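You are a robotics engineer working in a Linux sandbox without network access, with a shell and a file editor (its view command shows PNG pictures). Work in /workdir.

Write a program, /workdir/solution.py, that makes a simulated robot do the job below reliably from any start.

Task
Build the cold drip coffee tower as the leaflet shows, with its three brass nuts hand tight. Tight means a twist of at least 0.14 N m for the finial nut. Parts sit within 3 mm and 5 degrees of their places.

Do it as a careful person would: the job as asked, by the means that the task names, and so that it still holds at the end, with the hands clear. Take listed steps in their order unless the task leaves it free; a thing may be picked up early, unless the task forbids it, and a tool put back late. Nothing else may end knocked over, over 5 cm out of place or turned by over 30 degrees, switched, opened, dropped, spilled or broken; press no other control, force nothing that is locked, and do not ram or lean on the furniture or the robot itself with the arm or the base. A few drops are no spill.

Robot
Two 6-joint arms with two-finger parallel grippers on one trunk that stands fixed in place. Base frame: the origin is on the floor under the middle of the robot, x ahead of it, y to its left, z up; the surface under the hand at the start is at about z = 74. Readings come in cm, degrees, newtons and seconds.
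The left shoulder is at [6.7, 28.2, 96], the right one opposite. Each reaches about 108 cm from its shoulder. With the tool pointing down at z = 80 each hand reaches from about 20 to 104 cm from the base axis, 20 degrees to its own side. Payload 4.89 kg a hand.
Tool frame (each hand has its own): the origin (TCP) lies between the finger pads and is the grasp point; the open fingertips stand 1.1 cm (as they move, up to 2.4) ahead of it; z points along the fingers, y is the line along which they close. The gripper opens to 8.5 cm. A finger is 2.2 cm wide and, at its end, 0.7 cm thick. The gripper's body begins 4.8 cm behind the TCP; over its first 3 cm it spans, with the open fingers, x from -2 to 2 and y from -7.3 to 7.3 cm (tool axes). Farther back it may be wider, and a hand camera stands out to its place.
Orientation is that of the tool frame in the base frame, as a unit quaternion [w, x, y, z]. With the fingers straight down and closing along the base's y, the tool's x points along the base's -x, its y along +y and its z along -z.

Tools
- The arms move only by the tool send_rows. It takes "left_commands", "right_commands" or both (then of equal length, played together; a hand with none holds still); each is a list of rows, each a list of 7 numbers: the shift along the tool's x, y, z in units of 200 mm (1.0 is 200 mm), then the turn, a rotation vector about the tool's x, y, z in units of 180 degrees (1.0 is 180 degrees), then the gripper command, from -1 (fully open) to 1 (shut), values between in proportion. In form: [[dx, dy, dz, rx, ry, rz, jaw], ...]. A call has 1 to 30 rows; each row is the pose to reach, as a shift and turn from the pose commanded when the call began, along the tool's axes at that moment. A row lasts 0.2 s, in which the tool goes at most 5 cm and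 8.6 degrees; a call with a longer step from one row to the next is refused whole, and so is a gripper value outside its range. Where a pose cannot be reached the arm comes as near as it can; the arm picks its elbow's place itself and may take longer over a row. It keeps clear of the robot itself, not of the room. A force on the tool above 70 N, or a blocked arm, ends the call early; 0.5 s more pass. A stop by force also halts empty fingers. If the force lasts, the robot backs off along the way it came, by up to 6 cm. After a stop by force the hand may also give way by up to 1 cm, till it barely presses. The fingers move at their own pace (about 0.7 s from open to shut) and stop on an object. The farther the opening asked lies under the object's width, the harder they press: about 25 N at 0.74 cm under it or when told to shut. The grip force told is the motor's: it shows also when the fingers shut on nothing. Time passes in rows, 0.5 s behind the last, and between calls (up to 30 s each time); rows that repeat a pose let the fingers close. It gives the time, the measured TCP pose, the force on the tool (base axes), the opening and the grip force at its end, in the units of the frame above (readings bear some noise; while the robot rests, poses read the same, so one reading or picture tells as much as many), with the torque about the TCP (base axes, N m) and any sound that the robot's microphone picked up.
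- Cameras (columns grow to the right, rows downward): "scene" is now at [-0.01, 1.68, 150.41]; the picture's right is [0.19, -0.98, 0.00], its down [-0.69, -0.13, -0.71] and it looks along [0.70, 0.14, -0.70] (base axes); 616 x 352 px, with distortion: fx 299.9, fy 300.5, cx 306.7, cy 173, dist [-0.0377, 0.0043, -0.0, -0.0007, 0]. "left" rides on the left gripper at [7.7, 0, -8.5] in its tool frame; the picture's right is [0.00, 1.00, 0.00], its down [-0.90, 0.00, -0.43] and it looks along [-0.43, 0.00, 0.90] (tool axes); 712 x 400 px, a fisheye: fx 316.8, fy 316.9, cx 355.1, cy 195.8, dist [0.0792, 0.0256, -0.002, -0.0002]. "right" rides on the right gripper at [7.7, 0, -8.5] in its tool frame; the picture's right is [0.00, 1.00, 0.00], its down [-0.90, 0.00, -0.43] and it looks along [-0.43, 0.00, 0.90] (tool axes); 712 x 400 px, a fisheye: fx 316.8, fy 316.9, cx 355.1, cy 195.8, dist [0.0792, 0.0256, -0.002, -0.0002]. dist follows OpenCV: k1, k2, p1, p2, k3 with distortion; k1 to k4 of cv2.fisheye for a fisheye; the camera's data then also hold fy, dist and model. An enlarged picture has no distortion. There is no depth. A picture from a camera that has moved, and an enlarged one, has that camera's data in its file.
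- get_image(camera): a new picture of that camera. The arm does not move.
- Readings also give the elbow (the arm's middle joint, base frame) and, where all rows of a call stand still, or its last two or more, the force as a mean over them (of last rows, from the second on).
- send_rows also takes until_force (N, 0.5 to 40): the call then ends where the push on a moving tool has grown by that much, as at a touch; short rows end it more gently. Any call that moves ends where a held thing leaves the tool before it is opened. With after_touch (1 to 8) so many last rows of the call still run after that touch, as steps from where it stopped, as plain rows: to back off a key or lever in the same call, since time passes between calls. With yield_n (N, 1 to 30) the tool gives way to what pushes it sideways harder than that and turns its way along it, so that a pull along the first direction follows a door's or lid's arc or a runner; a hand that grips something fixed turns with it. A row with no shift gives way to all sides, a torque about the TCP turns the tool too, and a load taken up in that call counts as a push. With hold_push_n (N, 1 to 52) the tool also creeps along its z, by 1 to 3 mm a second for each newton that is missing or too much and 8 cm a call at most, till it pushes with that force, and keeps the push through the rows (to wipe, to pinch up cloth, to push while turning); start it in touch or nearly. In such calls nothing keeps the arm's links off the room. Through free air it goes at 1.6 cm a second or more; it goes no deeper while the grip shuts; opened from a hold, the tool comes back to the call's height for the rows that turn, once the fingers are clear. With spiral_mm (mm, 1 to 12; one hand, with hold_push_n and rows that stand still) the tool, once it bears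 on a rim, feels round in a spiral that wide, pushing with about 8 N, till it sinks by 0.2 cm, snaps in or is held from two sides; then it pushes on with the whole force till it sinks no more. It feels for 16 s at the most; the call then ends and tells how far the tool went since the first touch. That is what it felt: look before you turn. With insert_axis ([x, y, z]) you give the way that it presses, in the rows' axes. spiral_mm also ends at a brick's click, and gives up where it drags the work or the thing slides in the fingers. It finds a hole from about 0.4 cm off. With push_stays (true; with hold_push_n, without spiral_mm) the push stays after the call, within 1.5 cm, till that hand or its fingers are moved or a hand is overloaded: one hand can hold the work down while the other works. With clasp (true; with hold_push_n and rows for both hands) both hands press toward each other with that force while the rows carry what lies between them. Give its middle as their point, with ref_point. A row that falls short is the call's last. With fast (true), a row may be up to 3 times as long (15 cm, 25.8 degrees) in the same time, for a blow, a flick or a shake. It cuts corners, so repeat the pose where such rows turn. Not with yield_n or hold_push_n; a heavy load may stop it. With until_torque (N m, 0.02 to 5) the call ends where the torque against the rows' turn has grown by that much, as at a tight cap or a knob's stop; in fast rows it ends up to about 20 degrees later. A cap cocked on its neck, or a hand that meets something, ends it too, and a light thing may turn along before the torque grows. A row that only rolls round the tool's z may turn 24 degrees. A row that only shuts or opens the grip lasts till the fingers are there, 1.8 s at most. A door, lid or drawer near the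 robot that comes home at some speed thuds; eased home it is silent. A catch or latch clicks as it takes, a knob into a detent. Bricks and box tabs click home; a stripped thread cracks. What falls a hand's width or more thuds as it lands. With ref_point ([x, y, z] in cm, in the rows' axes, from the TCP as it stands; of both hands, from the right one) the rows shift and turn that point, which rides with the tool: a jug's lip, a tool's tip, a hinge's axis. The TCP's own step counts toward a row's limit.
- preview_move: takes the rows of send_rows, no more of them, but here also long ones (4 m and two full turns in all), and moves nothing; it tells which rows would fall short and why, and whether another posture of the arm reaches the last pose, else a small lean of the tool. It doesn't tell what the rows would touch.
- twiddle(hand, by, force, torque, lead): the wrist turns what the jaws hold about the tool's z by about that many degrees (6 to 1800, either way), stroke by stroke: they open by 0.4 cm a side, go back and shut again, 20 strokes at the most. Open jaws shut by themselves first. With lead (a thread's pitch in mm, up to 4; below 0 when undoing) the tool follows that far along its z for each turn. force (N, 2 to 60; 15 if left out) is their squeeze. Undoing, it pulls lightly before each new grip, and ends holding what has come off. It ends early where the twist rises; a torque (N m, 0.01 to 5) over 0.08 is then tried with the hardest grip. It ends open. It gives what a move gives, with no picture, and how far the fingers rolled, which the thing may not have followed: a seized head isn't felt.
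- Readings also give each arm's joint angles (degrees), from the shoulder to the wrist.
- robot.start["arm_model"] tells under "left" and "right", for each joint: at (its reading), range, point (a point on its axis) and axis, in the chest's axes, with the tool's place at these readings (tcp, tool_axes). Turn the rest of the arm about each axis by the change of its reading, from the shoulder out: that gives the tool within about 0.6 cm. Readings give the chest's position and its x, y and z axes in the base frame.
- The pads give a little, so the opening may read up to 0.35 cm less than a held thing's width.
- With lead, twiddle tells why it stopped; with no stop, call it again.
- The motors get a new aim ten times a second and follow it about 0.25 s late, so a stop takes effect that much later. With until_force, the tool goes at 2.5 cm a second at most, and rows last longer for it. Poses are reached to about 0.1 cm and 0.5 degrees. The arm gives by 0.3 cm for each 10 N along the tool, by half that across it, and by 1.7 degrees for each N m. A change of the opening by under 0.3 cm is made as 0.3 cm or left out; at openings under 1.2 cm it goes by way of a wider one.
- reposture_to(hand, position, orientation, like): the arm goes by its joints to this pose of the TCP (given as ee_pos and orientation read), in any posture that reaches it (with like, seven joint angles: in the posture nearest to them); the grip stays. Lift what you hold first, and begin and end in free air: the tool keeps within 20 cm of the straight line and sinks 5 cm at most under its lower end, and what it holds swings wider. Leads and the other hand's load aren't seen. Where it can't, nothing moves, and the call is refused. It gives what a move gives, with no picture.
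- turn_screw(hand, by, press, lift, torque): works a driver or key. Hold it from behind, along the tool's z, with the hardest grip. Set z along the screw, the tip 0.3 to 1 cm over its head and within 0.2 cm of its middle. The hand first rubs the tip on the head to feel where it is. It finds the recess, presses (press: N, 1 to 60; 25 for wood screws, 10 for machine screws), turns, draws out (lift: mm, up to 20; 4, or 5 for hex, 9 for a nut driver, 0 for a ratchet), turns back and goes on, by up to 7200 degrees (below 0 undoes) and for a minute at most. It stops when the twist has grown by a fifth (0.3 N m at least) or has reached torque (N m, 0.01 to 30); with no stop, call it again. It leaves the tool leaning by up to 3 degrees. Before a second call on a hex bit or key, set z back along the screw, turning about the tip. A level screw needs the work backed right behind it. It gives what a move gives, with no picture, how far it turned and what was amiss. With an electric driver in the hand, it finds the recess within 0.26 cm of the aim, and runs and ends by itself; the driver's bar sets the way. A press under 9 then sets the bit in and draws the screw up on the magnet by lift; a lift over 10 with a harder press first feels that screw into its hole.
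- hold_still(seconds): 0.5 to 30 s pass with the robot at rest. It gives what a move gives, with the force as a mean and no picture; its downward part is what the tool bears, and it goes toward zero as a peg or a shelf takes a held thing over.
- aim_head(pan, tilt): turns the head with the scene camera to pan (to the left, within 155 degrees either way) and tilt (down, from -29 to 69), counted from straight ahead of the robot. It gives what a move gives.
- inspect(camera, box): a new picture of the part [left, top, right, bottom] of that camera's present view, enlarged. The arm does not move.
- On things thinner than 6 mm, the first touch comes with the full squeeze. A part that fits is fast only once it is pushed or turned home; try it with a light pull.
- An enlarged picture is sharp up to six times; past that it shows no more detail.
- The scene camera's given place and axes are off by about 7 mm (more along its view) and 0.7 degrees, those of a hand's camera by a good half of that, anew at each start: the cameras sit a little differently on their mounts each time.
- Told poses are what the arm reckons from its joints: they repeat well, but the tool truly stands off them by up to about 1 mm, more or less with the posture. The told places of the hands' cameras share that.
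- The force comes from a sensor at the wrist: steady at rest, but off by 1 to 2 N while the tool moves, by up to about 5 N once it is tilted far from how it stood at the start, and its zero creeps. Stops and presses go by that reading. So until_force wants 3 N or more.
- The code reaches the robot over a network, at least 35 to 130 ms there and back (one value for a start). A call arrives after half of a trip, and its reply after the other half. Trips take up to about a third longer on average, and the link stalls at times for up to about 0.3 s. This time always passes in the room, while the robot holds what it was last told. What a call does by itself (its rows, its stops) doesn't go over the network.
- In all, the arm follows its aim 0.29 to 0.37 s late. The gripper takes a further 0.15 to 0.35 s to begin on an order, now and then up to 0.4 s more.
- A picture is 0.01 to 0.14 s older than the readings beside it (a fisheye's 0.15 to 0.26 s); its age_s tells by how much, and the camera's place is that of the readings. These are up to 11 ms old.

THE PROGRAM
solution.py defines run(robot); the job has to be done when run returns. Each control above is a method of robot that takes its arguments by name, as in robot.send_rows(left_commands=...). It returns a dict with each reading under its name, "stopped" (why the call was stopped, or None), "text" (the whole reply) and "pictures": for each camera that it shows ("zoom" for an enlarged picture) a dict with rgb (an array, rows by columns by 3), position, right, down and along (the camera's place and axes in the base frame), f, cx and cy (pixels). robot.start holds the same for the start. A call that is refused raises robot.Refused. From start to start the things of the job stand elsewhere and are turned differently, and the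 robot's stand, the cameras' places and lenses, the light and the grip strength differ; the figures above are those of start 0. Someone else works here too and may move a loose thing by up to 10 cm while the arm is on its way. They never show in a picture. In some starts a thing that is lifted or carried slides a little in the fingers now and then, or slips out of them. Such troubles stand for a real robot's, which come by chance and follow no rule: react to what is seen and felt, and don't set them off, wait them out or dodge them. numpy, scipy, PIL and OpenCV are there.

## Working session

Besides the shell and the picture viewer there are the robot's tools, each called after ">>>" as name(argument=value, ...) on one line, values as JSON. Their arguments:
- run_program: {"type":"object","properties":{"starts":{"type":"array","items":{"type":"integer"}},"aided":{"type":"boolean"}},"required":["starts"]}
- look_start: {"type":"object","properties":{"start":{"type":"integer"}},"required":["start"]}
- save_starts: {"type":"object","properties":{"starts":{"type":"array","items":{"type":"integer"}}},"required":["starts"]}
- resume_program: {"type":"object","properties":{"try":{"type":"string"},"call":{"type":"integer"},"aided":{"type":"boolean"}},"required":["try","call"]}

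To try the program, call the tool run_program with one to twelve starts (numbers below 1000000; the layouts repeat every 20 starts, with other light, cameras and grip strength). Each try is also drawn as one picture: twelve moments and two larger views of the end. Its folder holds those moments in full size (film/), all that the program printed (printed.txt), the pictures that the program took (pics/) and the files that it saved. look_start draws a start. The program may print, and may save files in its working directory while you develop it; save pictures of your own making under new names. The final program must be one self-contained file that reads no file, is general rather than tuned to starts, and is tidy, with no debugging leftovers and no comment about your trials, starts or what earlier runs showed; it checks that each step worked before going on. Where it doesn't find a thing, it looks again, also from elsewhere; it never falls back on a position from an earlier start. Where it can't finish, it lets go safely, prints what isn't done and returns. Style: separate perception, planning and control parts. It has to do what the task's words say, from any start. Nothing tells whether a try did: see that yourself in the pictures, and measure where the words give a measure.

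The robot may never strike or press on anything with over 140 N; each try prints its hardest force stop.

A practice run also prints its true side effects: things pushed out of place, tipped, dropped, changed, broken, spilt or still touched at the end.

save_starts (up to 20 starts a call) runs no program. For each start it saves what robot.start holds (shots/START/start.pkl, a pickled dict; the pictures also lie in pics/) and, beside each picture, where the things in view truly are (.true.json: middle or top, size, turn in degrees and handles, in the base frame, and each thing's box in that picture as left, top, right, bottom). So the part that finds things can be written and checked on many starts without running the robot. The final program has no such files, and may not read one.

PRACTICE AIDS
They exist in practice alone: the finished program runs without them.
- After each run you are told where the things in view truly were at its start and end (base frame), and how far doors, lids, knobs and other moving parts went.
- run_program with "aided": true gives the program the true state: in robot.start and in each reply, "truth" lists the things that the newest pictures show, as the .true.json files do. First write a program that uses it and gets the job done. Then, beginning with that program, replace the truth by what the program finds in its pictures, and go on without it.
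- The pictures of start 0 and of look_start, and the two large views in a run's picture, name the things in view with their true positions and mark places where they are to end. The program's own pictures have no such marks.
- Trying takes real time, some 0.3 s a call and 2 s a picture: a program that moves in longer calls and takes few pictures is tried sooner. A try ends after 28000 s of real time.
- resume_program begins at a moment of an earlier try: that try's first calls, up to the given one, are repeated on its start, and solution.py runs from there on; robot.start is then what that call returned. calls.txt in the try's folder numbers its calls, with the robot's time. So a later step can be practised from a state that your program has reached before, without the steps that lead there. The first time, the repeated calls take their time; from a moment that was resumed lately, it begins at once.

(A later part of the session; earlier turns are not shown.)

```bash
cd /workdir/dev/src; cat 15_solids.py 20_camera.py
```

```text
def box(width, depth, low, high, at=np.eye(4), bore=-99.0):
    """A solid: its frame, its half sizes, its corner radius, its heights and the radius of its bore."""
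    return at, (width / 2, depth / 2, 0.0, low, high, bore)


def drum(radius, low, high, bore=-99.0):
    return np.eye(4), (0.0, 0.0, radius, low, high, bore)


SOLIDS = {
    "full rack": [box(15.6, 11, 0, 1)],
    "rack": [box(15.6, 11, 0, 1)] + [box(0.9, 0.9, 0, 1.5, seat) for _, seat in RACK_SEATS],
    "foot": [box(16, 14.6, 0, 2, FOOT_MIDDLE), drum(4.2, 2, 2.5)] + [box(1, 1, 2, 3.5, post) for post in POSTS],
    "shelf": [box(14.4, 13, 0, 1.2, SHELF_MIDDLE, bore=2.07)],
    "long column": [box(2, 2, 0, 11.8), box(1, 1, 11.8, 14.5)],
    "studded column": [box(2, 2, 0, 10), box(1, 1, 10, 11.2), drum(0.3, 11.2, 12.4)],
    "carafe": [drum(3.8, 0, 3.8), drum(3.3, 3.8, 5), drum(2.6, 5, 8)],
    "funnel": [drum(2.7, 0, 2)],
    "filter holder": [drum(3, 0, 1.9), drum(3, 1.9, 3.1, bore=2.65)],
    "filter disc": [drum(2.57, 0, 0.4), drum(0.6, 0.4, 2.2)],
    "barrel": [drum(2.6, 0, 5.8)],
    "spreader": [drum(2.7, 0, 1.7)],
    "nut": [drum(1.1, 0, 2.6)],
    "valve": [drum(2.5, 0, 1.8), drum(2.25, 1.8, 3.4)],
    "water glass": [drum(2.95, 0, 9)],
    "lid": [drum(2.95, 0, 1.4), drum(0.8, 1.4, 2.8)],
}
COLUMNS = ("long column", "studded column")
ANGULAR = ("foot", "shelf", "rack", "full rack", *COLUMNS)
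FLAT_TOPS = {"foot": 2.0, "shelf": 1.2, "rack": 1.0}
LYING_RADIUS = {"long column": 1.0, "studded column": 1.0, "nut": 1.08, "barrel": 2.6, "water glass": 2.95,
                "carafe": 3.8, "valve": 2.35}


def height_of(kind):
    return max(size[4] for _, size in SOLIDS[kind])


def radius_of(kind):
    return max(math.hypot(size[0], size[1]) + size[2] + apart(at, np.eye(4)) for at, size in SOLIDS[kind])


def on_its_side(kind):
    """The pose of a part that has fallen over, with its middle above the origin."""
    return shift(-height_of(kind) / 2, 0, LYING_RADIUS[kind]) @ turn(y=90)


@dataclass(eq=False)
class Thing:
    kind: str
    pose: np.ndarray
    score: float = 1.0
    built_in: bool = False
    tight: bool = False
    leans: bool = False

    @property
    def middle(self):
        return place_of(self.pose @ shift(z=height_of(self.kind) / 2))

    @property
    def lying(self):
        return tilt_of(self.pose) > 45

    @property
    def footing(self):
        """The upright pose under its middle, on whatever bears it."""
        rise = LYING_RADIUS[self.kind] if self.lying else height_of(self.kind) / 2
        return shift(*(self.middle - rise * UP))

    @property
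    def shows_its_yaw(self):
        return self.lying or self.kind in ANGULAR

    def nudged(self, xs, ys, yaws):
        """Its poses once it is shifted on the level and turned about its middle."""
        middle = shift(*self.middle)
        return shifts(0, xs) @ shifts(1, ys) @ middle @ turns(2, yaws) @ inverse(middle) @ self.pose

    def gaps(self, points, level=False):
        """How far points lie outside the thing, or outside its footprint if level."""
        if level and self.lying:
            return self.gaps(points * (1, 1, 0) + self.middle * UP)
        gaps = np.full(points.shape[:-1], np.inf)
        local = carry(inverse(self.pose), points)
        for at, (half_x, half_y, radius, low, high, bore) in SOLIDS[self.kind]:
            x, y, z = np.moveaxis(carry(inverse(at), local), -1, 0)
            x, y = np.abs(x) - half_x, np.abs(y) - half_y
            side = np.hypot(np.maximum(x, 0), np.maximum(y, 0)) + np.minimum(np.maximum(x, y), 0) - radius
            if not level:
                side = np.maximum(side, bore - np.hypot(local[..., 0], local[..., 1]))
                end = np.maximum(low - z, z - high)
                side = np.hypot(np.maximum(side, 0), np.maximum(end, 0)) + np.minimum(np.maximum(side, end), 0)
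            gaps = np.minimum(gaps, side)
        return gaps

    def outline(self, count=60):
        """Points spread over the thing's edges."""
        return carry(self.pose, thinned(SHAPES[self.kind].edges, count)[:, :3])


# ======================================================================================
# Perception
# ======================================================================================

# A tone is log green, log red over green and log blue over green, each less that of the table.
# Each material has its mean tone, and its spreads in lightness, in saturation and in hue.
TONES = {
    TABLE: ((-0.04, 0.003, -0.002), (0.18, 0.03, 0.02)),
    BLACK: ((-1.3, 0.0, 0.035), (0.7, 0.06, 0.05)),
    WALNUT: ((-1.0, 0.22, -0.13), (0.7, 0.17, 0.05)),
    BEECH: ((-0.45, 0.21, -0.3), (0.4, 0.17, 0.05)),
    BRASS: ((-0.5, 0.25, -0.85), (0.9, 0.5, 0.1)),
    AMBER: ((-0.72, 0.3, -0.27), (0.28, 0.2, 0.05)),
    GLASS: ((-0.27, -0.055, -0.015), (0.22, 0.036, 0.03)),
    STEEL: ((-0.25, 0.01, -0.012), (0.4, 0.04, 0.025)),
    CHINA: ((0.05, 0.012, -0.018), (0.12, 0.02, 0.015)),
}
NO_SCREENS = np.zeros((0, 3, 3))


def hidden(points, eye, triangles):
    """Which of the points lie behind a triangle, seen from the eye."""
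    corners = np.swapaxes(triangles - eye, 1, 2)
    corners = corners[np.abs(np.linalg.det(corners)) > 1e-5]
    if not len(corners) or not len(points):
        return np.zeros(len(points), bool)
    solve = np.linalg.inv(corners).astype(np.float32)
    rays = (points - eye).astype(np.float32)
    a, b, c = (rays @ solve[:, k].T for k in range(3))
    reach = np.linalg.norm(rays, axis=1, keepdims=True)
    return ((a >= 0) & (b >= 0) & (c >= 0) & (a + b + c > reach / (reach - 0.07))).any(1)


def seen_edges(shape, eye, screens=NO_SCREENS):
    """The edge rows that show from the eye: outlines and sharp edges that nothing covers."""
    edges = shape.edges
    view = eye - edges[:, :3]
    first, second = (edges[:, 6:9] * view).sum(1) > 0, (edges[:, 9:12] * view).sum(1) > 0
    edges = edges[(first != second) | (first & (edges[:, 12] > 0))]
    return edges[~hidden(edges[:, :3], eye, np.r_[shape.triangles, screens])]


def seen_faces(shape, eye, count):
    """So many face rows that show from the eye, spread evenly over the picture of the shape."""
    faces = shape.faces
    areas = faces[:, 7] * np.maximum((faces[:, 3:6] * unit(eye - faces[:, :3])).sum(1), 0)
    areas[areas > 0] *= ~hidden(faces[areas > 0, :3], eye, shape.triangles)
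    areas *= np.where(faces[:, 6] == BRASS, 3, 1)
    return faces[np.searchsorted(np.cumsum(areas), (np.arange(count) + 0.5) / count * areas.sum())]


def sample(image, pixels):
    return cv2.remap(image, pixels.astype(np.float32), None, cv2.INTER_LINEAR)


def camera_pose(picture):
    pose = shift(*picture["position"])
    pose[:3, :3] = np.column_stack([picture[axis] for axis in ("right", "down", "along")])
    return pose


class View:
    """An enlarged picture from a hand camera, with the tool's pose when it was taken."""

    def __init__(self, picture, tool, opening, mount=np.eye(4)):
        rgb = np.asarray(picture["rgb"], np.float32)
        self.size = rgb.shape[1::-1]
        self.smooth = cv2.GaussianBlur(rgb, (0, 0), 1.1)
        self.focal, self.centre = picture["f"], np.array([picture["cx"], picture["cy"]], float)
        self.told, self.tool = camera_pose(picture), tool
        self.remount(mount)
        self.clear = self.past_fingers(opening)

    def reduced(self, factor):
        """The same view with so many times fewer pixels a side."""
        small = copy.copy(self)
        small.__dict__ = {key: value for key, value in vars(self).items() if key not in ("tones", "likeness", "ridges")}
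        small.smaller, small.size = {}, tuple(round(side / factor) for side in self.size)
        scale = small.size[0] / self.size[0]
        small.smooth = cv2.GaussianBlur(cv2.resize(self.smooth, small.size, interpolation=cv2.INTER_AREA), (0, 0), 0.8)
        small.clear = cv2.resize(self.clear, small.size, interpolation=cv2.INTER_AREA)
        small.focal, small.centre = self.focal * scale, (self.centre + 0.5) * scale - 0.5
        small.tones = cv2.resize(self.tones, small.size, interpolation=cv2.INTER_AREA)
        return small

    def scale_at(self, point):
        """Pixels for each cm at a point."""
        return self.focal / np.linalg.norm(point - self.eye)

    def at_scale(self, scale, point):
        factor = round(2 * self.scale_at(point) / scale) / 2
        if factor > 1 and factor not in self.smaller:
            self.smaller[factor] = self.reduced(factor)
        return self.smaller.get(factor, self)

    def remount(self, mount):
        """Allows for the camera sitting off its told place by this pose, in the tool's frame."""
        self.pose = self.tool @ mount @ inverse(self.tool) @ self.told
        self.eye = place_of(self.pose)
        self.smaller = {}

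    def pixels(self, points):
        local = (points - self.eye) @ self.pose[:3, :3]
        return local[..., :2] / np.maximum(local[..., 2:], 1e-3) * self.focal + self.centre

    def past_fingers(self, opening):
        """A map that is 1 where the fingers leave the picture free."""
        clear = np.zeros(self.size[::-1], np.uint8)
        clear[3:-3, 3:-3] = 1
        pad, tip = opening / 2, finger_reach(opening)
        for side in (-1, 1):
            corners = [(x, side * y, z) for x in (-1.25, 1.25) for y, z in (
                (pad - 0.08, tip + 0.1), (pad + 1.3, tip + 0.1), (pad - 0.08, -3), (pad + 3.3, -3))]
            outline = self.pixels(carry(self.tool, np.array(corners))).astype(np.int32)
            cv2.fillConvexPoly(clear, cv2.convexHull(outline), 0)
        return clear.astype(np.float32)

    def shows(self, points):
        return sample(self.clear, self.pixels(points)[None])[0] > 0.5 if len(points) else np.zeros(0, bool)

    @cached_property
    def tones(self):
        logs = np.log(self.smooth + 4)
        tones = np.dstack([logs[..., 1], logs[..., 0] - logs[..., 1], logs[..., 2] - logs[..., 1]])
        small = cv2.resize(tones, None, fx=1 / 8, fy=1 / 8, interpolation=cv2.INTER_AREA)
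        table = np.median(small[small[..., 0] >= np.percentile(small[..., 0], 75)], axis=0)
        for _ in range(2):
            plain = ((small - table)[..., 0] > -0.35) & (np.abs(small - table)[..., 1:].max(-1) < 0.05)
            sums = cv2.GaussianBlur(np.dstack([small * plain[..., None], plain]), (0, 0), 7)
            table = (sums[..., :3] + 0.01 * table) / (sums[..., 3:] + 0.01)
        return tones - cv2.resize(table, self.size)

    @cached_property
    def likeness(self):
        """For each material, a map from 0 to 1 of how much each pixel looks like it."""
        maps = {}
        for material, (mean, spreads) in TONES.items():
            a, b = unit(np.array(mean[1:]))
            axes = np.array([[1, 0, 0], [0, a, b], [0, -b, a]]) / np.array(spreads)[:, None]
            misses = cv2.transform(self.tones, np.c_[axes, -axes @ mean])
            maps[material] = self.clear / (1 + cv2.transform(misses * misses, np.ones((1, 3))) ** 2)
        return maps

    @cached_property
    def ridges(self):
        """A map of the edges, each as the cosine and sine of twice its normal's angle."""
        logs = np.log(self.smooth + 20)
        dx, dy = cv2.Sobel(logs, -1, 1, 0, scale=1 / 8), cv2.Sobel(logs, -1, 0, 1, scale=1 / 8)
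        double = np.dstack([(dx * dx - dy * dy).mean(2), (2 * dx * dy).mean(2)])
        strength = np.sqrt(np.linalg.norm(double, axis=2, keepdims=True))
        around = cv2.GaussianBlur(strength, (0, 0), 2.5)[..., None]
        crest = np.clip(1.6 * (strength - 0.7 * around) / (around + 0.009), 0, 1)
        ridges = double / (strength ** 2 + 1e-9) * crest * self.clear[..., None]
        return 1.3 * cv2.GaussianBlur(ridges, (0, 0), 1.0)

    def traced(self, points, poses):
        """The pixels of a shape's points at each of a stack of poses."""
        cameras = (inverse(self.pose) @ poses)[:, :3].astype(np.float32)
        local = cameras.reshape(-1, 4) @ np.c_[points, np.ones(len(points))].T.astype(np.float32)
        x, y, z = np.moveaxis(local.reshape(len(poses), 3, -1), 1, 0)
        scale = np.float32(self.focal) / np.maximum(z, 1e-3)
        return np.stack([x * scale + float(self.centre[0]), y * scale + float(self.centre[1])], -1)

    def colour_match(self, faces, poses):
        """How well the faces' materials fit the picture at each pose, and the share of them in view."""
        pixels = self.traced(faces[:, :3], poses)
        fit = sum(sample(self.likeness[material], pixels[:, faces[:, 6] == material]).sum(1)
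                  for material in np.unique(faces[:, 6])) / len(faces)
        in_view = sample(self.clear, pixels).mean(1)
        return fit / np.maximum(in_view, 0.5), in_view

    def edge_match(self, edges, poses):
        """How well the edges fit the picture at each pose."""
        pixels = self.traced(edges[:, :3], poses)
        dx, dy = np.moveaxis(self.traced(edges[:, :3] + 0.05 * edges[:, 3:6], poses) - pixels, -1, 0)
        ridge = sample(self.ridges, pixels)
        along = (ridge[..., 0] * (dy * dy - dx * dx) - ridge[..., 1] * 2 * dx * dy) / (dx * dx + dy * dy + 1e-9)
        return np.maximum(along.mean(1), 0) / np.maximum(sample(self.clear, pixels).mean(1), 0.5)

    def match(self, edges, faces, poses):
        """How well edges and faces together fit the picture at each pose, and the share in view."""
        colour, in_view = self.colour_match(faces, poses)
        return self.edge_match(edges, poses) * (0.15 + colour), in_view

    def normals(self, points, directions):
        along = unit(self.pixels(points + 0.01 * directions) - self.pixels(points))
        return np.c_[-along[:, 1], along[:, 0]]

    def nearest_edges(self, pixels, normals, window):
        """For each pixel, the way along its normal to the likeliest edge, or NaN if none shows."""
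        offsets = np.arange(-window - 2, window + 3)
        along = np.c_[normals[:, 1], -normals[:, 0]]
        lines = []
        for side in (-2.0, 0.0, 2.0):
            grid = (pixels + side * along)[:, None] + offsets[:, None] * normals[:, None]
            lines.append(cv2.remap(self.smooth, grid.astype(np.float32), None, cv2.INTER_LINEAR,
                                   borderMode=cv2.BORDER_REPLICATE))
        profile = sum(lines) / 3
        slope = np.linalg.norm(profile[:, 2:] - profile[:, :-2], axis=2) / 2
        sideways = np.linalg.norm(lines[2] - lines[0], axis=2)[:, 2:-2] / 4
        before, here, after = slope[:, :-2], slope[:, 1:-1], slope[:, 2:]
        peaks = (here >= before) & (here > after) & (here > 1.2) & (here > 1.8 * sideways)
        merit = peaks * here / (here + 4) * np.exp(-0.5 * (offsets[2:-2] / (0.6 * window)) ** 2)
        rows, best = np.arange(len(pixels)), merit.argmax(1)
        a, b, c = before[rows, best], here[rows, best], after[rows, best]
        found = offsets[2:-2][best] + 0.5 * (a - c) / np.minimum(a - 2 * b + c, -1e-6)
        return np.where(merit[rows, best] > 0, found, np.nan)


def adjust(scene, spreads, windows, values=None, doubt=0.01):
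    """Finds the values for which the edges of shapes lie on the edges in pictures.

    scene(values) lists (view, shape, pose, screens). The spreads tell how far each value is
    expected from zero, and the doubt how far a whole picture may mislead. The windows are the
    search widths of the rounds. Returns the values and the share of the edges that were found.
    """
    spreads = np.array(spreads, float)
    values, share = np.zeros(len(spreads)) if values is None else np.array(values, float), 0.0
    for window in windows:
        matches, worths, shown = [], [], 0
        for view, shape, pose, screens in scene(values):
            back, scale = inverse(pose), view.scale_at(place_of(pose))
            edges = seen_edges(shape, carry(back, view.eye[None])[0], carry(back, screens))
            edges = edges[view.shows(carry(pose, edges[:, :3]))]
            points = carry(pose, edges[:, :3])
            pixels, normals = view.pixels(points), view.normals(points, edges[:, 3:6] @ pose[:3, :3].T)
            offsets = view.nearest_edges(pixels, normals, max(2, round(window * scale))) if len(edges) else np.zeros(0)
            good = ~np.isnan(offsets)
            matches.append((edges[good, :3], normals[good], (pixels * normals).sum(1)[good] + offsets[good], scale))
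            worths.append(np.full(good.sum(), 1 / max(len(edges), 40)))
            shown += len(edges)

        def misses(trial):
            pairs = zip(scene(trial), matches)
            return np.concatenate([((view.pixels(carry(pose, points)) * normals).sum(1) - aims) / scale
                                   for (view, _, pose, _), (points, normals, aims, scale) in pairs])

        miss = misses(values)
        if len(miss) < 8:
            return values, 0.0
        slopes = np.column_stack([(misses(values + 1e-3 * row) - miss) / 1e-3 for row in np.eye(len(values))])
        change = np.zeros(len(values))
        for _ in range(6):
            rest = miss + slopes @ change
            width = max(0.02, 1.2 * np.median(np.abs(rest)))
            weights = np.concatenate(worths) / doubt ** 2 / (1 + (rest / width) ** 2)
            normal = slopes.T @ (slopes * weights[:, None]) + np.diag(spreads ** -2)
            change = -np.linalg.solve(normal, slopes.T @ (weights * miss) + values / spreads ** 2)
        values = values + change
        share = (np.abs(miss + slopes @ change) < 0.04).sum() / max(shown, 40)
    return values, share
```

```bash
cd /workdir/dev/src; cat 30_find.py 35_measure.py
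```

```text
LARGE_STOCK = ("foot", "full rack", "shelf", "shelf")
SMALL_STOCK = ("carafe", "funnel", "filter holder", "filter disc", "barrel", "spreader", "nut", "nut", "nut",
               "valve", "water glass", "lid")
REST_HEIGHT = 1.4
WORK_AREA = (np.array([52.0, -62.0]), np.array([124.0, 84.0]))
LEAST_SCORE = 0.13


def pose_grid(xs, ys, z=0.0):
    return (shifts(0, xs)[:, None] @ shifts(1, ys)) @ shift(z=z)


def in_batches(function, poses, size=4000):
    return np.concatenate([function(poses[k:k + size]) for k in range(0, len(poses), size)])


def summits(scores, width, least):
    """Where a map is highest within so many cells."""
    return (scores >= cv2.dilate(scores, np.ones((width, width)))) & (scores > least)


def alike(poses, pose, distance=1.8, angle=26):
    near = np.linalg.norm(place_of(poses) - place_of(pose), axis=-1) < distance
    return near & ((poses[..., :3, :3] * pose[:3, :3]).sum((-2, -1)) > 1 + 2 * math.cos(math.radians(angle)))


def usual_rest(kind):
    """How a kind of thing stands over the table: a shelf lies on a rest."""
    return shift(z=REST_HEIGHT - 0.3 if kind == "shelf" else 0)


def rests_of(kind):
    """Every way in which a kind of thing may have come to rest on a flat top."""
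    if kind == "shelf":
        return [usual_rest(kind), shift(z=0.2)]
    return [usual_rest(kind)] + ([on_its_side(kind)] if kind in LYING_RADIUS else [])


def guesses(view, kind, rest, area):
    """The likeliest poses of a kind of thing that rests so in an area of the table, by one picture."""
    shape, overhead = SHAPES[kind], carry(inverse(rest), (45 + rest[2, 3]) * UP[None])[0]
    turned, large = Thing(kind, rest).shows_its_yaw, kind in LARGE_STOCK
    edges, faces = thinned(seen_edges(shape, overhead), 90 if turned else 48), seen_faces(shape, overhead, 20)
    grid = pose_grid(*(np.arange(low, high, 0.6 if large else 0.3) for low, high in zip(*area)), TABLE_Z)
    view = view.at_scale(5 if large else 10, np.r_[view.eye[:2], TABLE_Z])
    worth = sample(view.clear, view.pixels(place_of(grid) + rest[2, 3] * UP)) > 0.5
    if turned and worth.any():
        colour, yaws = np.zeros(worth.shape, np.float32), np.arange(0, 360, 15 if kind in COLUMNS else 45)
        colours = in_batches(lambda poses: view.colour_match(faces, poses)[0],
                             combined(grid[worth], turns(2, yaws)) @ rest)
        colour[worth] = colours.reshape(-1, len(yaws)).max(1)
        worth &= cv2.dilate(summits(colour, 13, 0.25).astype(np.uint8), np.ones((11, 11))) > 0
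    if not worth.any():
        return []
    notch = 360 if not turned else 5 if large else 3 if kind in COLUMNS else 10
    poses = combined(grid[worth], turns(2, np.arange(0, 360, notch))) @ rest
    scores = in_batches(lambda poses: view.match(edges, faces, poses)[0], poses)
    found = []
    while len(found) < (10 if turned else 6) and scores.max() > 0.07:
        best = poses[scores.argmax()]
        found.append(Thing(kind, best, scores.max()))
        scores[alike(poses, best)] = 0
    return found


def rating(view, kind, poses, count=160):
    """How well a kind of thing fits a picture at each of some near poses, and the share in view."""
    shape, eye = SHAPES[kind], carry(inverse(poses[len(poses) // 2]), view.eye[None])[0]
    return view.match(thinned(seen_edges(shape, eye), count), seen_faces(shape, eye, count // 4), poses)


def showing(views, thing, screens):
    """The pictures that show enough of a thing."""
    points = carry(thing.pose, thinned(SHAPES[thing.kind].faces, 20)[:, :3])
    return [view for view in views if (view.shows(points) & ~hidden(points, view.eye, screens)).mean() > 0.4]


def weighed(views, guess, slack, reach=1.0):
    """The best pose within reach of a guess by pictures that show it, each allowed to be off by the slack."""
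    offsets, width = either_way(reach, 0.14), 2 * round(slack / 0.14) + 1
    poses = guess.nudged(*lattice(offsets, offsets, either_way(4 * reach * guess.shows_its_yaw, 2)).T)
    scores, weights = np.zeros(len(poses)), 0.1
    for view in views:
        score, in_view = rating(view.at_scale(10, guess.middle), guess.kind, poses)
        slackened = cv2.dilate(score.reshape(len(offsets), len(offsets), -1), np.ones((width, width)))
        scores += in_view.mean() ** 2 * (0.8 * slackened.ravel() + 0.2 * score)
        weights += in_view.mean() ** 2
    return replace(guess, pose=poses[scores.argmax()], score=scores.max() / weights)


def may_lean(thing):
    """Whether a thing may lie half on something, as a shelf does on its rest."""
    return thing.leans or thing.lying and thing.kind in COLUMNS or thing.kind == "shelf" and not thing.built_in


def leaning(views, thing):
    """A thing with its height and tilt fitted too."""
    views = [view for view in views if view.shows(thing.outline()).mean() > 0.5]
    if thing.score < 0.1 or not views:
        return thing
    middle = shift(*thing.middle)

    def moved(values):
        return middle @ step(values) @ inverse(middle) @ thing.pose

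    windows = np.array([0.9, 0.7, 0.5, 0.35, 0.25]) * min(1, radius_of(thing.kind) * height_of(thing.kind) / 12) ** 0.5
    values, _ = adjust(lambda values: [(view, SHAPES[thing.kind], moved(values), NO_SCREENS) for view in views],
                       [0.6, 0.6, 0.8, 6, 6, 3], windows / (1 + thing.leans))
    return weighed(views, replace(thing, pose=moved(values)), 0, 0)


def tipped(views, guess):
    """The pose near a guess, at any height and tipped any way, that fits the pictures best."""
    size = max(radius_of(guess.kind), height_of(guess.kind) / 2)
    pace, middle = 0.15 + 0.04 * size, shift(*guess.middle)
    x, y, z = lattice(*[either_way(4 * pace, pace)] * 2, pace * np.arange(-2, 9)).T
    tips = [turn(*tip) for angle in np.arange(1, 5) * min(10, 50 / size) for tip in ring(angle, 0, 12)]
    found = []
    for tip in combined(np.array([np.eye(4)] + tips), turns(2, either_way(5 * guess.shows_its_yaw, 5))):
        poses = shifts(0, x) @ shifts(1, y) @ shifts(2, z) @ middle @ tip @ inverse(middle) @ guess.pose
        scores = sum(rating(view.at_scale(2 / pace, guess.middle), guess.kind, poses, 60)[0] for view in views)
        found.append(Thing(guess.kind, poses[scores.argmax()], scores.max() / len(views), leans=True))
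    return best_first(leaning(views, thing) for thing in best_first(found)[:3])[0]


def look_alikes(rack):
    """The poses that a full rack is easily taken for: one seat along, or the other way round."""
    poses = combined(rack.pose[None], shifts(0, np.array([-5.2, 0, 5.2])), turns(2, np.array([0, 180])))
    return [replace(rack, pose=pose) for pose in poses]


def sightings(views, kind, rest, area=WORK_AREA, slack=0.14, screens=NO_SCREENS, allowed=lambda guess: True):
    """Every place in an area where a kind of thing may rest in this way; best first."""
    def judged(guess):
        some = showing(views, guess, screens)
        return leaning(some, weighed(some, guess, 0.5)) if may_lean(guess) else weighed(some, guess, slack)

    kept = []
    for guess in best_first(guess for view in views for guess in guesses(view, kind, rest, area)):
        if len(kept) < 16 and not any(alike(guess.pose, other.pose) for other in kept) and allowed(guess):
            kept.append(guess)
    found = best_first(map(judged, kept))
    if kind == "full rack":
        found = best_first(judged(guess) for rack in found[:3] for guess in look_alikes(rack))
    return [thing for thing in found if thing.score > LEAST_SCORE]


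def screens_of(things):
    """The triangles with which things hide what is behind them."""
    return np.concatenate([NO_SCREENS] + [carry(thing.pose, SHAPES[thing.kind].triangles) for thing in things])


def has_room(thing, known):
    """Whether a thing would be borne by something, and be clear of the known things."""
    under, points = place_of(thing.footing)[None], np.r_[thing.outline(), [thing.middle]]
    borne = under[0, 2] < TABLE_Z + 1.7 or any(other.gaps(under)[0] < 0.5 for other in known)
    return borne and all(min(other.gaps(points).min(), thing.gaps(other.middle[None])[0]) > -0.6 for other in known)


def best_first(things):
    return sorted(things, key=lambda thing: -thing.score)


def overlap(first, second):
    """Whether two things would have to stand in one another."""
    return min(first.gaps(second.outline(), level=True).min(), second.gaps(first.outline(), level=True).min(),
               first.gaps(second.middle[None], level=True)[0]) < -0.8


def large_things(views, slack=0.14):
    """The foot, the rack and the shelves, as far as the pictures show them."""
    found = []
    for kind in dict.fromkeys(LARGE_STOCK):
        for thing in sightings(views, kind, usual_rest(kind), slack=slack):
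            wanted = sum(other.kind == kind for other in found) < LARGE_STOCK.count(kind)
            if wanted and not any(overlap(thing, other) for other in found):
                found.append(thing)
    return found


def small_things(views, known):
    """Shares out the likely places among the round parts, clear of the known things."""
    places, kinds = [], SMALL_STOCK
    for thing in best_first(thing for kind in set(kinds) for thing in sightings(views, kind, usual_rest(kind))):
        if not any(overlap(thing, other) for other in known):
            place = next((place for place in places if overlap(next(iter(place.values())), thing)), None)
            if place is None:
                places.append({thing.kind: thing})
            else:
                place.setdefault(thing.kind, thing)
    scores = np.array([[place[kind].score if kind in place else 0 for place in places] for kind in kinds])
    return [places[j][kinds[i]] for i, j in zip(*linear_sum_assignment(-scores)) if scores[i, j]]


def strayed(views, kind, known, area, perches):
    """Where in an area a thing that was moved or has fallen may be; best first.

    It may rest on the table, on a flat top or near one of some perches, and it may lean on something.
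    """
    floors, screens, found = [(0.0, area)], screens_of(known), []
    for other in known:
        corners = other.outline()[:, :2]
        low, high = np.maximum(corners.min(0), area[0]), np.minimum(corners.max(0), area[1])
        if other.kind in FLAT_TOPS and (low < high).all():
            floors.append((other.pose[2, 3] + FLAT_TOPS[other.kind] - TABLE_Z, (low, high)))
    for (height, floor), rest in itertools.product(floors, rests_of(kind)):
        found += sightings(views, kind, shift(z=height) @ rest, floor, screens=screens,
                           allowed=lambda guess: has_room(guess, known))
    for perch in perches:
        floor = perch[:2, 3] - 0.8 * radius_of(kind), perch[:2, 3] + 0.8 * radius_of(kind)
        found += sightings(views, kind, shift(z=perch[2, 3] - TABLE_Z), floor, screens=screens)
    for guess in best_first(found)[:4]:
        thing = tipped(showing(views, guess, screens), guess)
        found.append(replace(thing, score=0.87 * thing.score))
    return best_first(found)


def parts_of(thing):
    """The rack and the columns of a full rack; any other thing is its own only part."""
    if thing.kind != "full rack":
        return [thing]
    return [Thing("rack", thing.pose)] + [Thing(kind, thing.pose @ seat) for kind, seat in RACK_SEATS]


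class TableMap:
    """Where the table top is, and where low clutter such as the shelves' rests lies on it."""

    CELL = 0.4

    def __init__(self, views, things):
        self.points = place_of(pose_grid(*(np.arange(a, b, self.CELL) for a, b in zip(*WORK_AREA)), TABLE_Z))
        plain, wooden, other = sum(self.votes(view, things) for view in views)
        bare = cv2.morphologyEx((plain > wooden + other).astype(np.uint8), cv2.MORPH_OPEN, np.ones((5, 5)))
        _, labels, stats, _ = cv2.connectedComponentsWithStats(bare)
        wide = np.isin(labels, 1 + np.flatnonzero(stats[1:, cv2.CC_STAT_AREA] > 1500))
        self.top = cv2.fillConvexPoly(np.zeros_like(bare), cv2.convexHull(cv2.findNonZero(wide.astype(np.uint8))), 1)
        self.inside = self.distances(self.top == 0)
        self.clutter = cv2.morphologyEx(((wooden > plain) & (self.inside > 0.8)).astype(np.uint8),
                                        cv2.MORPH_OPEN, np.ones((2, 2))) > 0
        self.from_clutter = self.distances(self.clutter)

    def votes(self, view, things):
        open_view = view.clear.copy()
        for thing in things:
            hull = cv2.convexHull(view.pixels(thing.outline(300)).astype(np.int32))
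            cv2.fillConvexPoly(open_view, hull, 0)
            cv2.polylines(open_view, [hull], True, 0, round(view.scale_at(place_of(thing.pose))))
        pixels = view.pixels(self.points)
        light, red, blue = np.moveaxis(sample(view.tones, pixels), -1, 0)
        plain, wooden = (light > -0.7) & (np.abs(red) < 0.07) & (np.abs(blue) < 0.1), red - blue > 0.25
        return np.array([plain, wooden, ~plain & ~wooden]) * (sample(open_view, pixels) > 0.5).astype(int)

    def distances(self, cells):
        return np.minimum(cv2.distanceTransform((~cells).astype(np.uint8), cv2.DIST_L2, 5), 999) * self.CELL

    def add_clutter(self, thing):
        """Counts the place of a shelf as taken by the rest that it hid."""
        self.clutter |= thing.gaps(self.points, level=True) < -0.5
        self.from_clutter = self.distances(self.clutter)

    def read(self, values, points):
        cells = np.rint((points[..., :2] - WORK_AREA[0]) / self.CELL).astype(int)
        return values[np.clip(cells[..., 0], 0, len(values) - 1), np.clip(cells[..., 1], 0, values.shape[1] - 1)]


def edge_scores(view, kind, likely, poses, scale, screens=NO_SCREENS):
    """How well a kind of thing's edges fit a picture at some poses near a likely one."""
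    back = inverse(likely)
    edges = seen_edges(SHAPES[kind], carry(back, view.eye[None])[0], carry(back, screens))
    edges = thinned(edges[view.shows(carry(likely, edges[:, :3]))], 240)
    if len(edges) < 10:
        return np.zeros(len(poses))
    small = view.at_scale(scale, place_of(likely))
    return in_batches(lambda some: small.edge_match(edges, some), poses)


def best_nudge(view, thing, screens, reach, pace, yaws):
    """The thing, shifted on the level and turned to where its edges fit best."""
    x, y, yaw = lattice(either_way(reach, pace), either_way(reach, pace), yaws if thing.shows_its_yaw else [0]).T
    poses = thing.nudged(x, y, yaw)
    scores = edge_scores(view, thing.kind, thing.pose, poses, 1.5 / pace, screens)
    scores *= 1 - 0.15 * (x * x + y * y) / reach ** 2
    return replace(thing, pose=poses[scores.argmax()], score=scores.max())


def standing(view, thing, within, screens):
    """Where a thing that is expected within so many cm of its pose really stands."""
    seen, loose = thing, may_lean(thing)
    if within > 0.3:
        seen = best_nudge(view, seen, screens, within, 0.12, either_way(7.5, 1.5))
    seen = best_nudge(view, seen, screens, 0.25, 0.05, either_way(1.5, 0.5))
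    middle = shift(*seen.middle)

    def moved(values):
        return middle @ step(values) @ inverse(middle) @ seen.pose

    spreads = [0.2, 0.2, *((0.2, 2, 2) if loose else (0.003, 0.003, 0.003)), 2 if thing.shows_its_yaw else 0.01]
    values, share = adjust(lambda values: [(view, SHAPES[thing.kind], moved(values), screens)],
                           spreads, (0.2, 0.12) * loose + (0.08, 0.05))
    return replace(thing, pose=moved(values), score=share)


def is_seated(thing, seat):
    """Whether a thing was seen level on its seat, as far as a picture can tell."""
    return apart(thing.pose, seat) < 0.6 and abs(thing.pose - seat)[2, 3] < 0.35 and tilt_of(thing.pose) < 2


def tumbled(view, thing, screens):
    """How a small part that may have fallen any way up really rests near its pose."""
    rests = [np.eye(4), *turns(2, np.arange(0, 360, 15)) @ on_its_side(thing.kind)]
    rough = [best_nudge(view, Thing(thing.kind, thing.footing @ rest), screens, 1.2, 0.08, [0]) for rest in rests]
    return best_first(standing(view, guess, 0.35, screens) for guess in best_first(rough)[:4])[0]


def in_the_fingers(view, kind, grip):
    """How a part really sits in the fingers; grip is its expected pose in the tool's frame.

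    It may sit a little aside or turned, it may have slid down, and a shelf may hang askew.
    """
    pads = view.tool @ shift(z=1.2)
    hold = inverse(pads) @ view.tool @ grip
    x, y, tilt, sunk = lattice(either_way(0.25, 0.05), either_way(0.15, 0.05), either_way(4, 1),
                               np.arange(-0.1, 2.0, 0.05)).T
    poses = shifts(2, -sunk) @ pads @ shifts(0, x) @ shifts(1, y) @ turns(1, tilt) @ hold
    odds = 1.5 * (x * x + y * y) + 0.012 * tilt ** 2 + 0.08 * np.minimum(sunk / 0.2, 1) ** 2
    scores = edge_scores(view, kind, view.tool @ grip, poses, 30) * np.exp(-odds)

    def refined(best, spreads, windows):
        slid = sunk[best] * (sunk[best] > 0.12)

        def moved(values):
            return shift(z=values[6] - slid) @ pads @ step(values[:6]) @ hold

        values, share = adjust(lambda values: [(view, SHAPES[kind], moved(values), NO_SCREENS)], spreads, windows,
                               [x[best], y[best], 0, 0, tilt[best], 0, slid - sunk[best]])
        return Thing(kind, moved(values), share)

    snug, loose = [0.08, 0.08, 0.01, 0.2, 0.8, 0.4, 0.05], [0.3, 0.1, 0.01, 2, 5, 2, 0.3]
    in_place = np.argmax(scores * (sunk < 0.12))
    others = [refined(scores.argmax(), snug, (0.08, 0.05))]
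    if kind == "shelf":
        others += [refined(best, loose, (0.7, 0.5, 0.3, 0.2, 0.12, 0.08, 0.05)) for best in (in_place, scores.argmax())]
    plain, other = refined(in_place, snug, (0.08, 0.05)), best_first(others)[0]
    return other if other.score > plain.score + 0.06 else plain


def camera_mount(views, foot, windows):
    """How a hand's camera sits off its told place, from its views of the foot; and the foot."""
    def mount(values):
        return shift(*CAMERA_PLACE) @ step(values[:6]) @ shift(*-CAMERA_PLACE)

    def scene(values):
        for view in views:
            view.remount(mount(values))
        return [(view, SHAPES["foot"], foot.pose @ step(values[6:]), NO_SCREENS) for view in views]

    values, share = adjust(scene, [0.4, 0.4, 0.4, 0.5, 0.5, 0.5, 1, 1, 0.03, 0.03, 0.03, 3], windows)
    return mount(values), Thing("foot", foot.pose @ step(values[6:]), share)
```

```bash
cd /workdir/dev/src; cat 58_steps.py 60_hand.py 65_scout.py
```

```text
@dataclass(eq=False)
class Stage:
    """A part, its pose over the foot or the topmost shelf, and how deep it engages what bears it."""
    kind: str
    base: str
    offset: np.ndarray
    depth: float

    @property
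    def hover(self):
        return hover_height(self.kind, self.depth)


# A nut's seat is where its thread begins to bite, this high over the shelf.
THREAD_RUN = 0.57
LEAFLET = [
    Stage("carafe", "foot", shift(z=2), 0.5),
    Stage("funnel", "foot", shift(z=9.08), 0.9),
    *[Stage("long column", "foot", post @ shift(z=2), 1.5) for post in POSTS],
    Stage("shelf", "foot", shift(z=13.8), 2.7),
    Stage("filter holder", "shelf", shift(z=-0.3), 1.5),
    Stage("filter disc", "shelf", shift(z=1.6), 1.2),
    Stage("barrel", "shelf", shift(z=2.0), 0.8),
    Stage("spreader", "shelf", shift(z=7.08), 0.7),
    *[Stage("studded column", "shelf", post @ shift(z=1.2), 1.5) for post in POSTS],
    Stage("shelf", "shelf", shift(z=11.2), 2.4),
    *[Stage("nut", "shelf", post @ shift(z=1.2 + THREAD_RUN), 1.2 - THREAD_RUN) for post in POSTS],
    Stage("valve", "shelf", shift(z=-0.2), 1.4),
    Stage("water glass", "shelf", shift(z=1.6), 1.6),
    Stage("lid", "shelf", shift(z=9.8), 0.8),
]


def base_of(room, stage):
    """The foot or shelf that a stage is measured from."""
    return max((thing for thing in room.things if thing.kind == stage.base and thing.built_in),
               key=lambda thing: thing.pose[2, 3])


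def seat_of(room, stage):
    return level(base_of(room, stage).pose) @ stage.offset


def with_stages(room, stages):
    """The room as it will be once these stages stand."""
    for stage in stages:
        room = room.imagined(added=[Thing(stage.kind, seat_of(room, stage), built_in=True)])
    return room


def rescuing_move(room, stages):
    """A move that fetches a part which the next stage would put out of the arms' reach, or None."""
    bare = room.imagined(room.loose_parts())
    for part in room.loose_parts():
        if part.kind != stages[0].kind and not can_pick(with_stages(bare, stages[:1]).imagined(added=[part]), part):
            move = freeing_move(room, part, lambda then, parked: can_pick(
                with_stages(then, stages[:[stage.kind for stage in stages].index(parked.kind)]), parked, (0, 15)))
            if move:
                return move
    return None


def due(stages):
    """The stages that may be done next, in any order."""
    return list(itertools.takewhile(lambda stage: stage.kind == stages[0].kind, stages))


def perches_under(room, stages, thing):
    """The seats, and the rims over them, on which a part may have landed that slipped at its pose."""
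    near = [stage for stage in due(stages) if stage.kind == thing.kind and apart(seat_of(room, stage), thing.pose) < 9]
    return [shift(z=height) @ seat_of(room, stage) for stage in near for height in (0, stage.depth)]


def next_move(room, stages):
    """The next move for the stages that are left, and the stage that it fits (None if it only parks)."""
    righting = (freeing_move(room, part) for part in room.loose_parts() if part.lying)
    move = next(filter(None, righting), None) or rescuing_move(room, stages)
    if move:
        return move, None
    now, parts = due(stages), room.of_kind(stages[0].kind)
    fits = [(fitting_move(room, part, seat_of(room, stage), stage.hover), stage) for stage in now for part in parts]
    if any(move for move, _ in fits):
        return min((fit for fit in fits if fit[0]), key=lambda fit: fit[0].cost)
    seat, hover = seat_of(room, now[0]), now[0].hover
    for plan, part in itertools.product((parking_move, freeing_move), parts):
        move = plan(room, part, lambda then, parked: fitting_move(then, parked, seat, hover))
        if move:
            return move, None
    raise Mishap(f"no arm finds a way to fit the {stages[0].kind}")


# ======================================================================================
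# Control
# ======================================================================================

ROW_UNITS = np.repeat([20.0, 180.0], 3)
ROWS_A_CALL = 30
TOUCH = 4.0


def paced(tools, stride):
    """Poses for rows along a way: they start and end softly and shift by the stride at most."""
    steps = np.array([step_values(inverse(a) @ b) for a, b in zip(tools, tools[1:])])
    lengths = np.maximum(np.linalg.norm(steps[:, :3], axis=1) / stride, np.linalg.norm(steps[:, 3:], axis=1) / 7)
    marks = np.r_[0, np.cumsum(lengths + 1e-6)]
    if marks[-1] < 0.01:
        return [tools[-1]]
    pace = np.arange(1, math.ceil(marks[-1]) + 4)
    pace = np.minimum(np.minimum(pace, pace[::-1]), 4)
    places = np.interp(np.cumsum(pace) / pace.sum() * marks[-1], marks, np.arange(len(tools)))
    firsts = np.minimum(places.astype(int), len(tools) - 2)
    return [between(tools[first], tools[first + 1], place - first) for first, place in zip(firsts, places)]


class Hand:
    """One arm's moves, its gripper and its camera.

    While the hand holds a thing, move is the move under way and hold is the thing's pose in the tool's frame.
    """

    def __init__(self, robot, name):
        self.robot, self.name, self.reply = robot, name, robot.start
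        self.opening, self.move, self.hold = WIDE_OPEN, None, None
        self.lens, self.mount = robot.start["pictures"][name], np.eye(4)
        self.camera = inverse(self.tool) @ camera_pose(self.lens)

    def reading(self, what):
        return np.array(self.reply[f"{self.name}_{what}"], float)

    @property
    def tool(self):
        pose = shift(*self.reading("ee_pos"))
        pose[:3, :3] = Rotation.from_quat(np.roll(self.reading("orientation"), -1)).as_matrix()
        return pose

    @property
    def width(self):
        return float(self.reading("width"))

    def send(self, tools, **options):
        """Plays a row for each tool pose; returns why that was stopped, or None."""
        jaw, origin = float(np.clip(1 - 2 * self.opening / WIDE_OPEN, -1, 1)), self.tool
        for first in range(0, len(tools), ROWS_A_CALL):
            some = tools[first:first + ROWS_A_CALL]
            rows = [[*map(float, step_values(inverse(origin) @ tool) / ROW_UNITS), jaw] for tool in some]
            self.reply, origin = self.robot.send_rows(**{f"{self.name}_commands": rows}, **options), some[-1]
            if self.reply["stopped"]:
                break
        if self.move:
            self.check_hold()
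        return self.reply["stopped"]

    def check_hold(self):
        """Lets the held thing's pose ride along, and raises a setback if it has slipped out."""
        thing, grasp = self.move.thing, self.move.grasp
        thing.pose = self.tool @ self.hold
        if self.width < grasp.width - grasp.slack - 0.2:
            self.move = None
            raise Setback(f"the {thing.kind} slipped out of the fingers", thing)

    def follow(self, legs, stride):
        """Goes through free air along legs of tool poses, and comes to rest."""
        tools = [tool for leg in legs for tool in paced(leg, stride)]
        stop = self.send(tools + tools[-1:] * 2)
        if stop and self.move:
            self.send([self.tool] * 3)
        if stop:
            raise Setback(stop)

    def glide(self, *goals, stride=1.5):
        """Goes straight to one goal after the other."""
        self.follow(list(zip((self.tool, *goals), goals)), stride)

    def feel(self, goal, stride):
        """Goes straight toward a goal, but no farther than to a touch; returns why it stopped."""
        count = math.ceil(max(np.linalg.norm(place_of(goal - self.tool)) / stride, 1))
        return self.send([between(self.tool, goal, share) for share in np.linspace(0, 1, count + 1)[1:]] + [goal],
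                         until_force=TOUCH)

    def roll(self, angles, **options):
        """Turns the tool about its axis through these angles, clockwise for a nut; returns why it stopped."""
        return self.send(self.tool @ turns(2, np.array(angles, float)), **options)

    def twist(self, torque):
        """Gives a nut a short turn and opens; tells whether the twist rose to the torque."""
        self.reply = self.robot.twiddle(hand=self.name, by=90, lead=1.0, torque=torque)
        self.opening = self.width
        return "torque" in (self.reply["stopped"] or "")

    def grip(self, opening):
        self.opening = min(opening, WIDE_OPEN)
        self.send([self.tool])

    def zoom(self, box):
        picture = self.robot.inspect(camera=self.name, box=[int(side) for side in box])["pictures"]["zoom"]
        return View(picture, self.tool, self.width, self.mount)

    def look(self, points):
        """An enlarged picture that takes in these points."""
        lens = self.lens
        x, y, z = carry(inverse(self.tool @ self.mount @ self.camera), points).T
        angle = np.arctan2(np.hypot(x, y), z)
        bent = angle * np.polyval([*lens["dist"][::-1], 1], angle ** 2)
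        pixels = lens["f"] * bent[:, None] * unit(np.c_[x, y]) + (lens["cx"], lens["cy"])
        size = np.array(lens["rgb"].shape[1::-1])
        low, high = np.clip(pixels.min(0) - 8, 0, size - 20), np.clip(pixels.max(0) + 8, 20, size)
        return self.zoom([*low, *high])


class Hands:
    """Both hands, and their ways through the room. One works while the other waits at home."""

    def __init__(self, robot, room):
        self.named, self.room = {name: Hand(robot, name) for name in HANDS}, room

    def __iter__(self):
        return iter(self.named.values())

    def travel(self, hand, goal):
        """Takes a hand, and the thing that it holds, to a pose."""
        if not self.room.things:
            legs = [self.room.arms[hand.name].sweep(hand.tool, goal)]
        elif hand.move:
            held = hand.move.thing
            legs = self.room.imagined([held]).route(hand.name, hand.tool, goal, hand.width,
                                                    carry(inverse(hand.tool), held.outline(80)))
        else:
            legs = self.room.route(hand.name, hand.tool, goal, max(hand.opening, hand.width))
        if legs is None:
            raise Setback(f"the {hand.name} arm finds no free way")
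        hand.follow(legs, 4.0)

    def send_home(self, hand):
        if apart(hand.tool, HOMES[hand.name]) > 2:
            self.travel(hand, HOMES[hand.name])

    def turn_to(self, name):
        """The hand of this name, with the other one out of its way."""
        self.send_home(self.named[HANDS[name == "left"]])
        return self.named[name]

    def reach(self, name, goal):
        hand = self.turn_to(name)
        self.travel(hand, goal)
        return hand


# Each station is a hand, the y of its camera and its yaw.
SURVEYS = (
    (("left", 58, -90), ("left", 42, 90), ("left", 22, 90),
     ("right", 0, -90), ("right", -20, -90), ("right", -38, 90)),
    (("right", -46, -90), ("right", -28, 90), ("right", -8, 90),
     ("left", 12, -90), ("left", 32, -90), ("left", 52, 90)),
)
# The share of a thing's edges that a close picture has to show: the foot is dark and the glass is faint.
SEEN, CLEARLY_SEEN, GLIMPSED = 0.48, 0.8, 0.22
FAINTLY_SEEN = {"foot": GLIMPSED, "water glass": 0.3}


class Scout:
    """Takes the hands' cameras round, and keeps the model of the room true to what they show."""

    def __init__(self, hands, room):
        self.hands, self.room = hands, room

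    def post(self, name, tool):
        """Brings a hand to a pose, with its fingers out of the picture."""
        hand = self.hands.reach(name, tool)
        hand.grip(WIDE_OPEN)
        return hand

    def survey(self, stations):
        """Pictures of the whole table, each with the hand that took it."""
        pictures = []
        for name, y, yaw in stations:
            tool = shift(83, y, 116) @ pointing_down(yaw, -12) @ shift(*-CAMERA_PLACE)
            if not self.room.things or self.room.is_free(name, tool):
                hand = self.post(name, tool)
                pictures.append((hand, hand.zoom([155, 0, 555, 240])))
        return pictures

    def calibrate(self, foot):
        """Finds how each camera sits on its mount, from views of the foot; tells whether that worked."""
        for name in HANDS[::-1]:
            near, far = (self.room.outlooks(name, carry(foot.pose, 2 * UP[None]), distance) for distance in (28, 42))
            tools = diverse(near, 3) + diverse(far[::-1], 2)
            views = [self.hands.reach(name, tool).look(foot.outline()) for tool in tools]
            mount, seen = camera_mount(views, foot, (1.5, 1.0, 0.6, 0.4, 0.25, 0.15, 0.1, 0.07))
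            if seen.score < 0.45:
                return False
            self.hands.named[name].mount, foot.pose = mount, seen.pose
        return True

    def take_stock(self):
        """Finds every part, looking again from elsewhere while one is missing."""
        pictures, calibrated, missing = [], False, ["foot"]
        for stations in SURVEYS * 2:
            pictures = (pictures if calibrated else []) + self.survey(stations)
            views = [view for _, view in pictures]
            if not calibrated:
                large = large_things(views, slack=0.9)
                self.room.furnish(large, TableMap(views, large))
                calibrated = any(self.calibrate(foot) for foot in self.room.of_kind("foot"))
            if calibrated:
                for hand, view in pictures:
                    view.remount(hand.mount)
                things = large_things(views)
                things += small_things(views, things)
                self.room.furnish(things, TableMap(views, things))
                missing = Counter(LARGE_STOCK + SMALL_STOCK) - Counter(thing.kind for thing in things)
                if not missing:
                    return
        raise Mishap("can't find the " + " and the ".join(missing))

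    def screens_round(self, thing):
        return screens_of(other for other in self.room.things
                          if other is not thing and apart(other.pose, thing.pose) < 14)

    def confirm(self, view, thing, within):
        """Whether a picture shows a thing near its pose; if so, notes where exactly it stands."""
        screens = self.screens_round(thing)
        seen = standing(view, thing, within, screens)
        if thing.kind == "nut" and not thing.built_in and seen.score < CLEARLY_SEEN:
            other = tumbled(view, thing, screens)
            seen = other if other.score > seen.score + 0.05 else seen
        found = seen.score > FAINTLY_SEEN.get(thing.kind, SEEN)
        if found:
            thing.pose = seen.pose
        return found

    def views_round(self, name, points, distance, count, screens=NO_SCREENS):
        """Pictures of some points by one hand, from one side after another."""
        for tool in diverse(self.room.outlooks(name, points, distance, screens), count):
            yield self.post(name, tool).look(points)

    def nearer_first(self, pose):
        return sorted(HANDS, key=lambda name: apart(self.room.arms[name].base, pose))

    def close_ups(self, thing, count):
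        """Pictures of a thing from near by, or from farther off where the hands have no room."""
        screens, rounds = self.screens_round(thing), itertools.product((24, 36), self.nearer_first(thing.pose))
        views = (view for distance, name in rounds
                 for view in self.views_round(name, thing.outline(), distance, 2, screens))
        return itertools.islice(views, count)

    def confirm_from_elsewhere(self, thing, within, count=4):
        return any(self.confirm(view, thing, within) for view in self.close_ups(thing, count))

    def searches(self, last, perches):
        """Rounds of pictures, each with its area: under a last known pose, round the foot, and the whole table."""
        feet = [thing.pose for thing in self.room.things if thing.kind == "foot"]
        spots = [(np.r_[last[:2, 3], perch[2, 3]], 13, 32) for perch in perches[:1]]
        for place, radius, distance in spots + [(np.r_[pose[:2, 3], TABLE_Z], 20, 40) for pose in (last, *feet)]:
            views = []
            for name in self.nearer_first(shift(*place)):
                views += self.views_round(name, place + ring(radius, 0), distance, 3)
                yield views, (place[:2] - 22, place[:2] + 22)
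        for stations in SURVEYS:
            yield [view for _, view in self.survey(stations)], WORK_AREA

    def find_again(self, thing, perches):
        """Looks for a thing that was moved or has fallen, and checks each likely place from near by."""
        others = [other for other in self.room.things if other is not thing]
        self.room.things, checked = others, []
        for views, area in self.searches(thing.pose, perches):
            for guess in strayed(views, thing.kind, others, area, perches)[:3]:
                if not any(alike(guess.pose, pose, 0.4, 6) for pose in checked):
                    checked.append(guess.pose)
                    thing.pose, thing.leans, self.room.things = guess.pose, guess.leans, others + [thing]
                    if self.confirm_from_elsewhere(thing, 1.0, 2):
                        return
                    self.room.things = others
        raise Mishap(f"the {thing.kind} can't be found")
```

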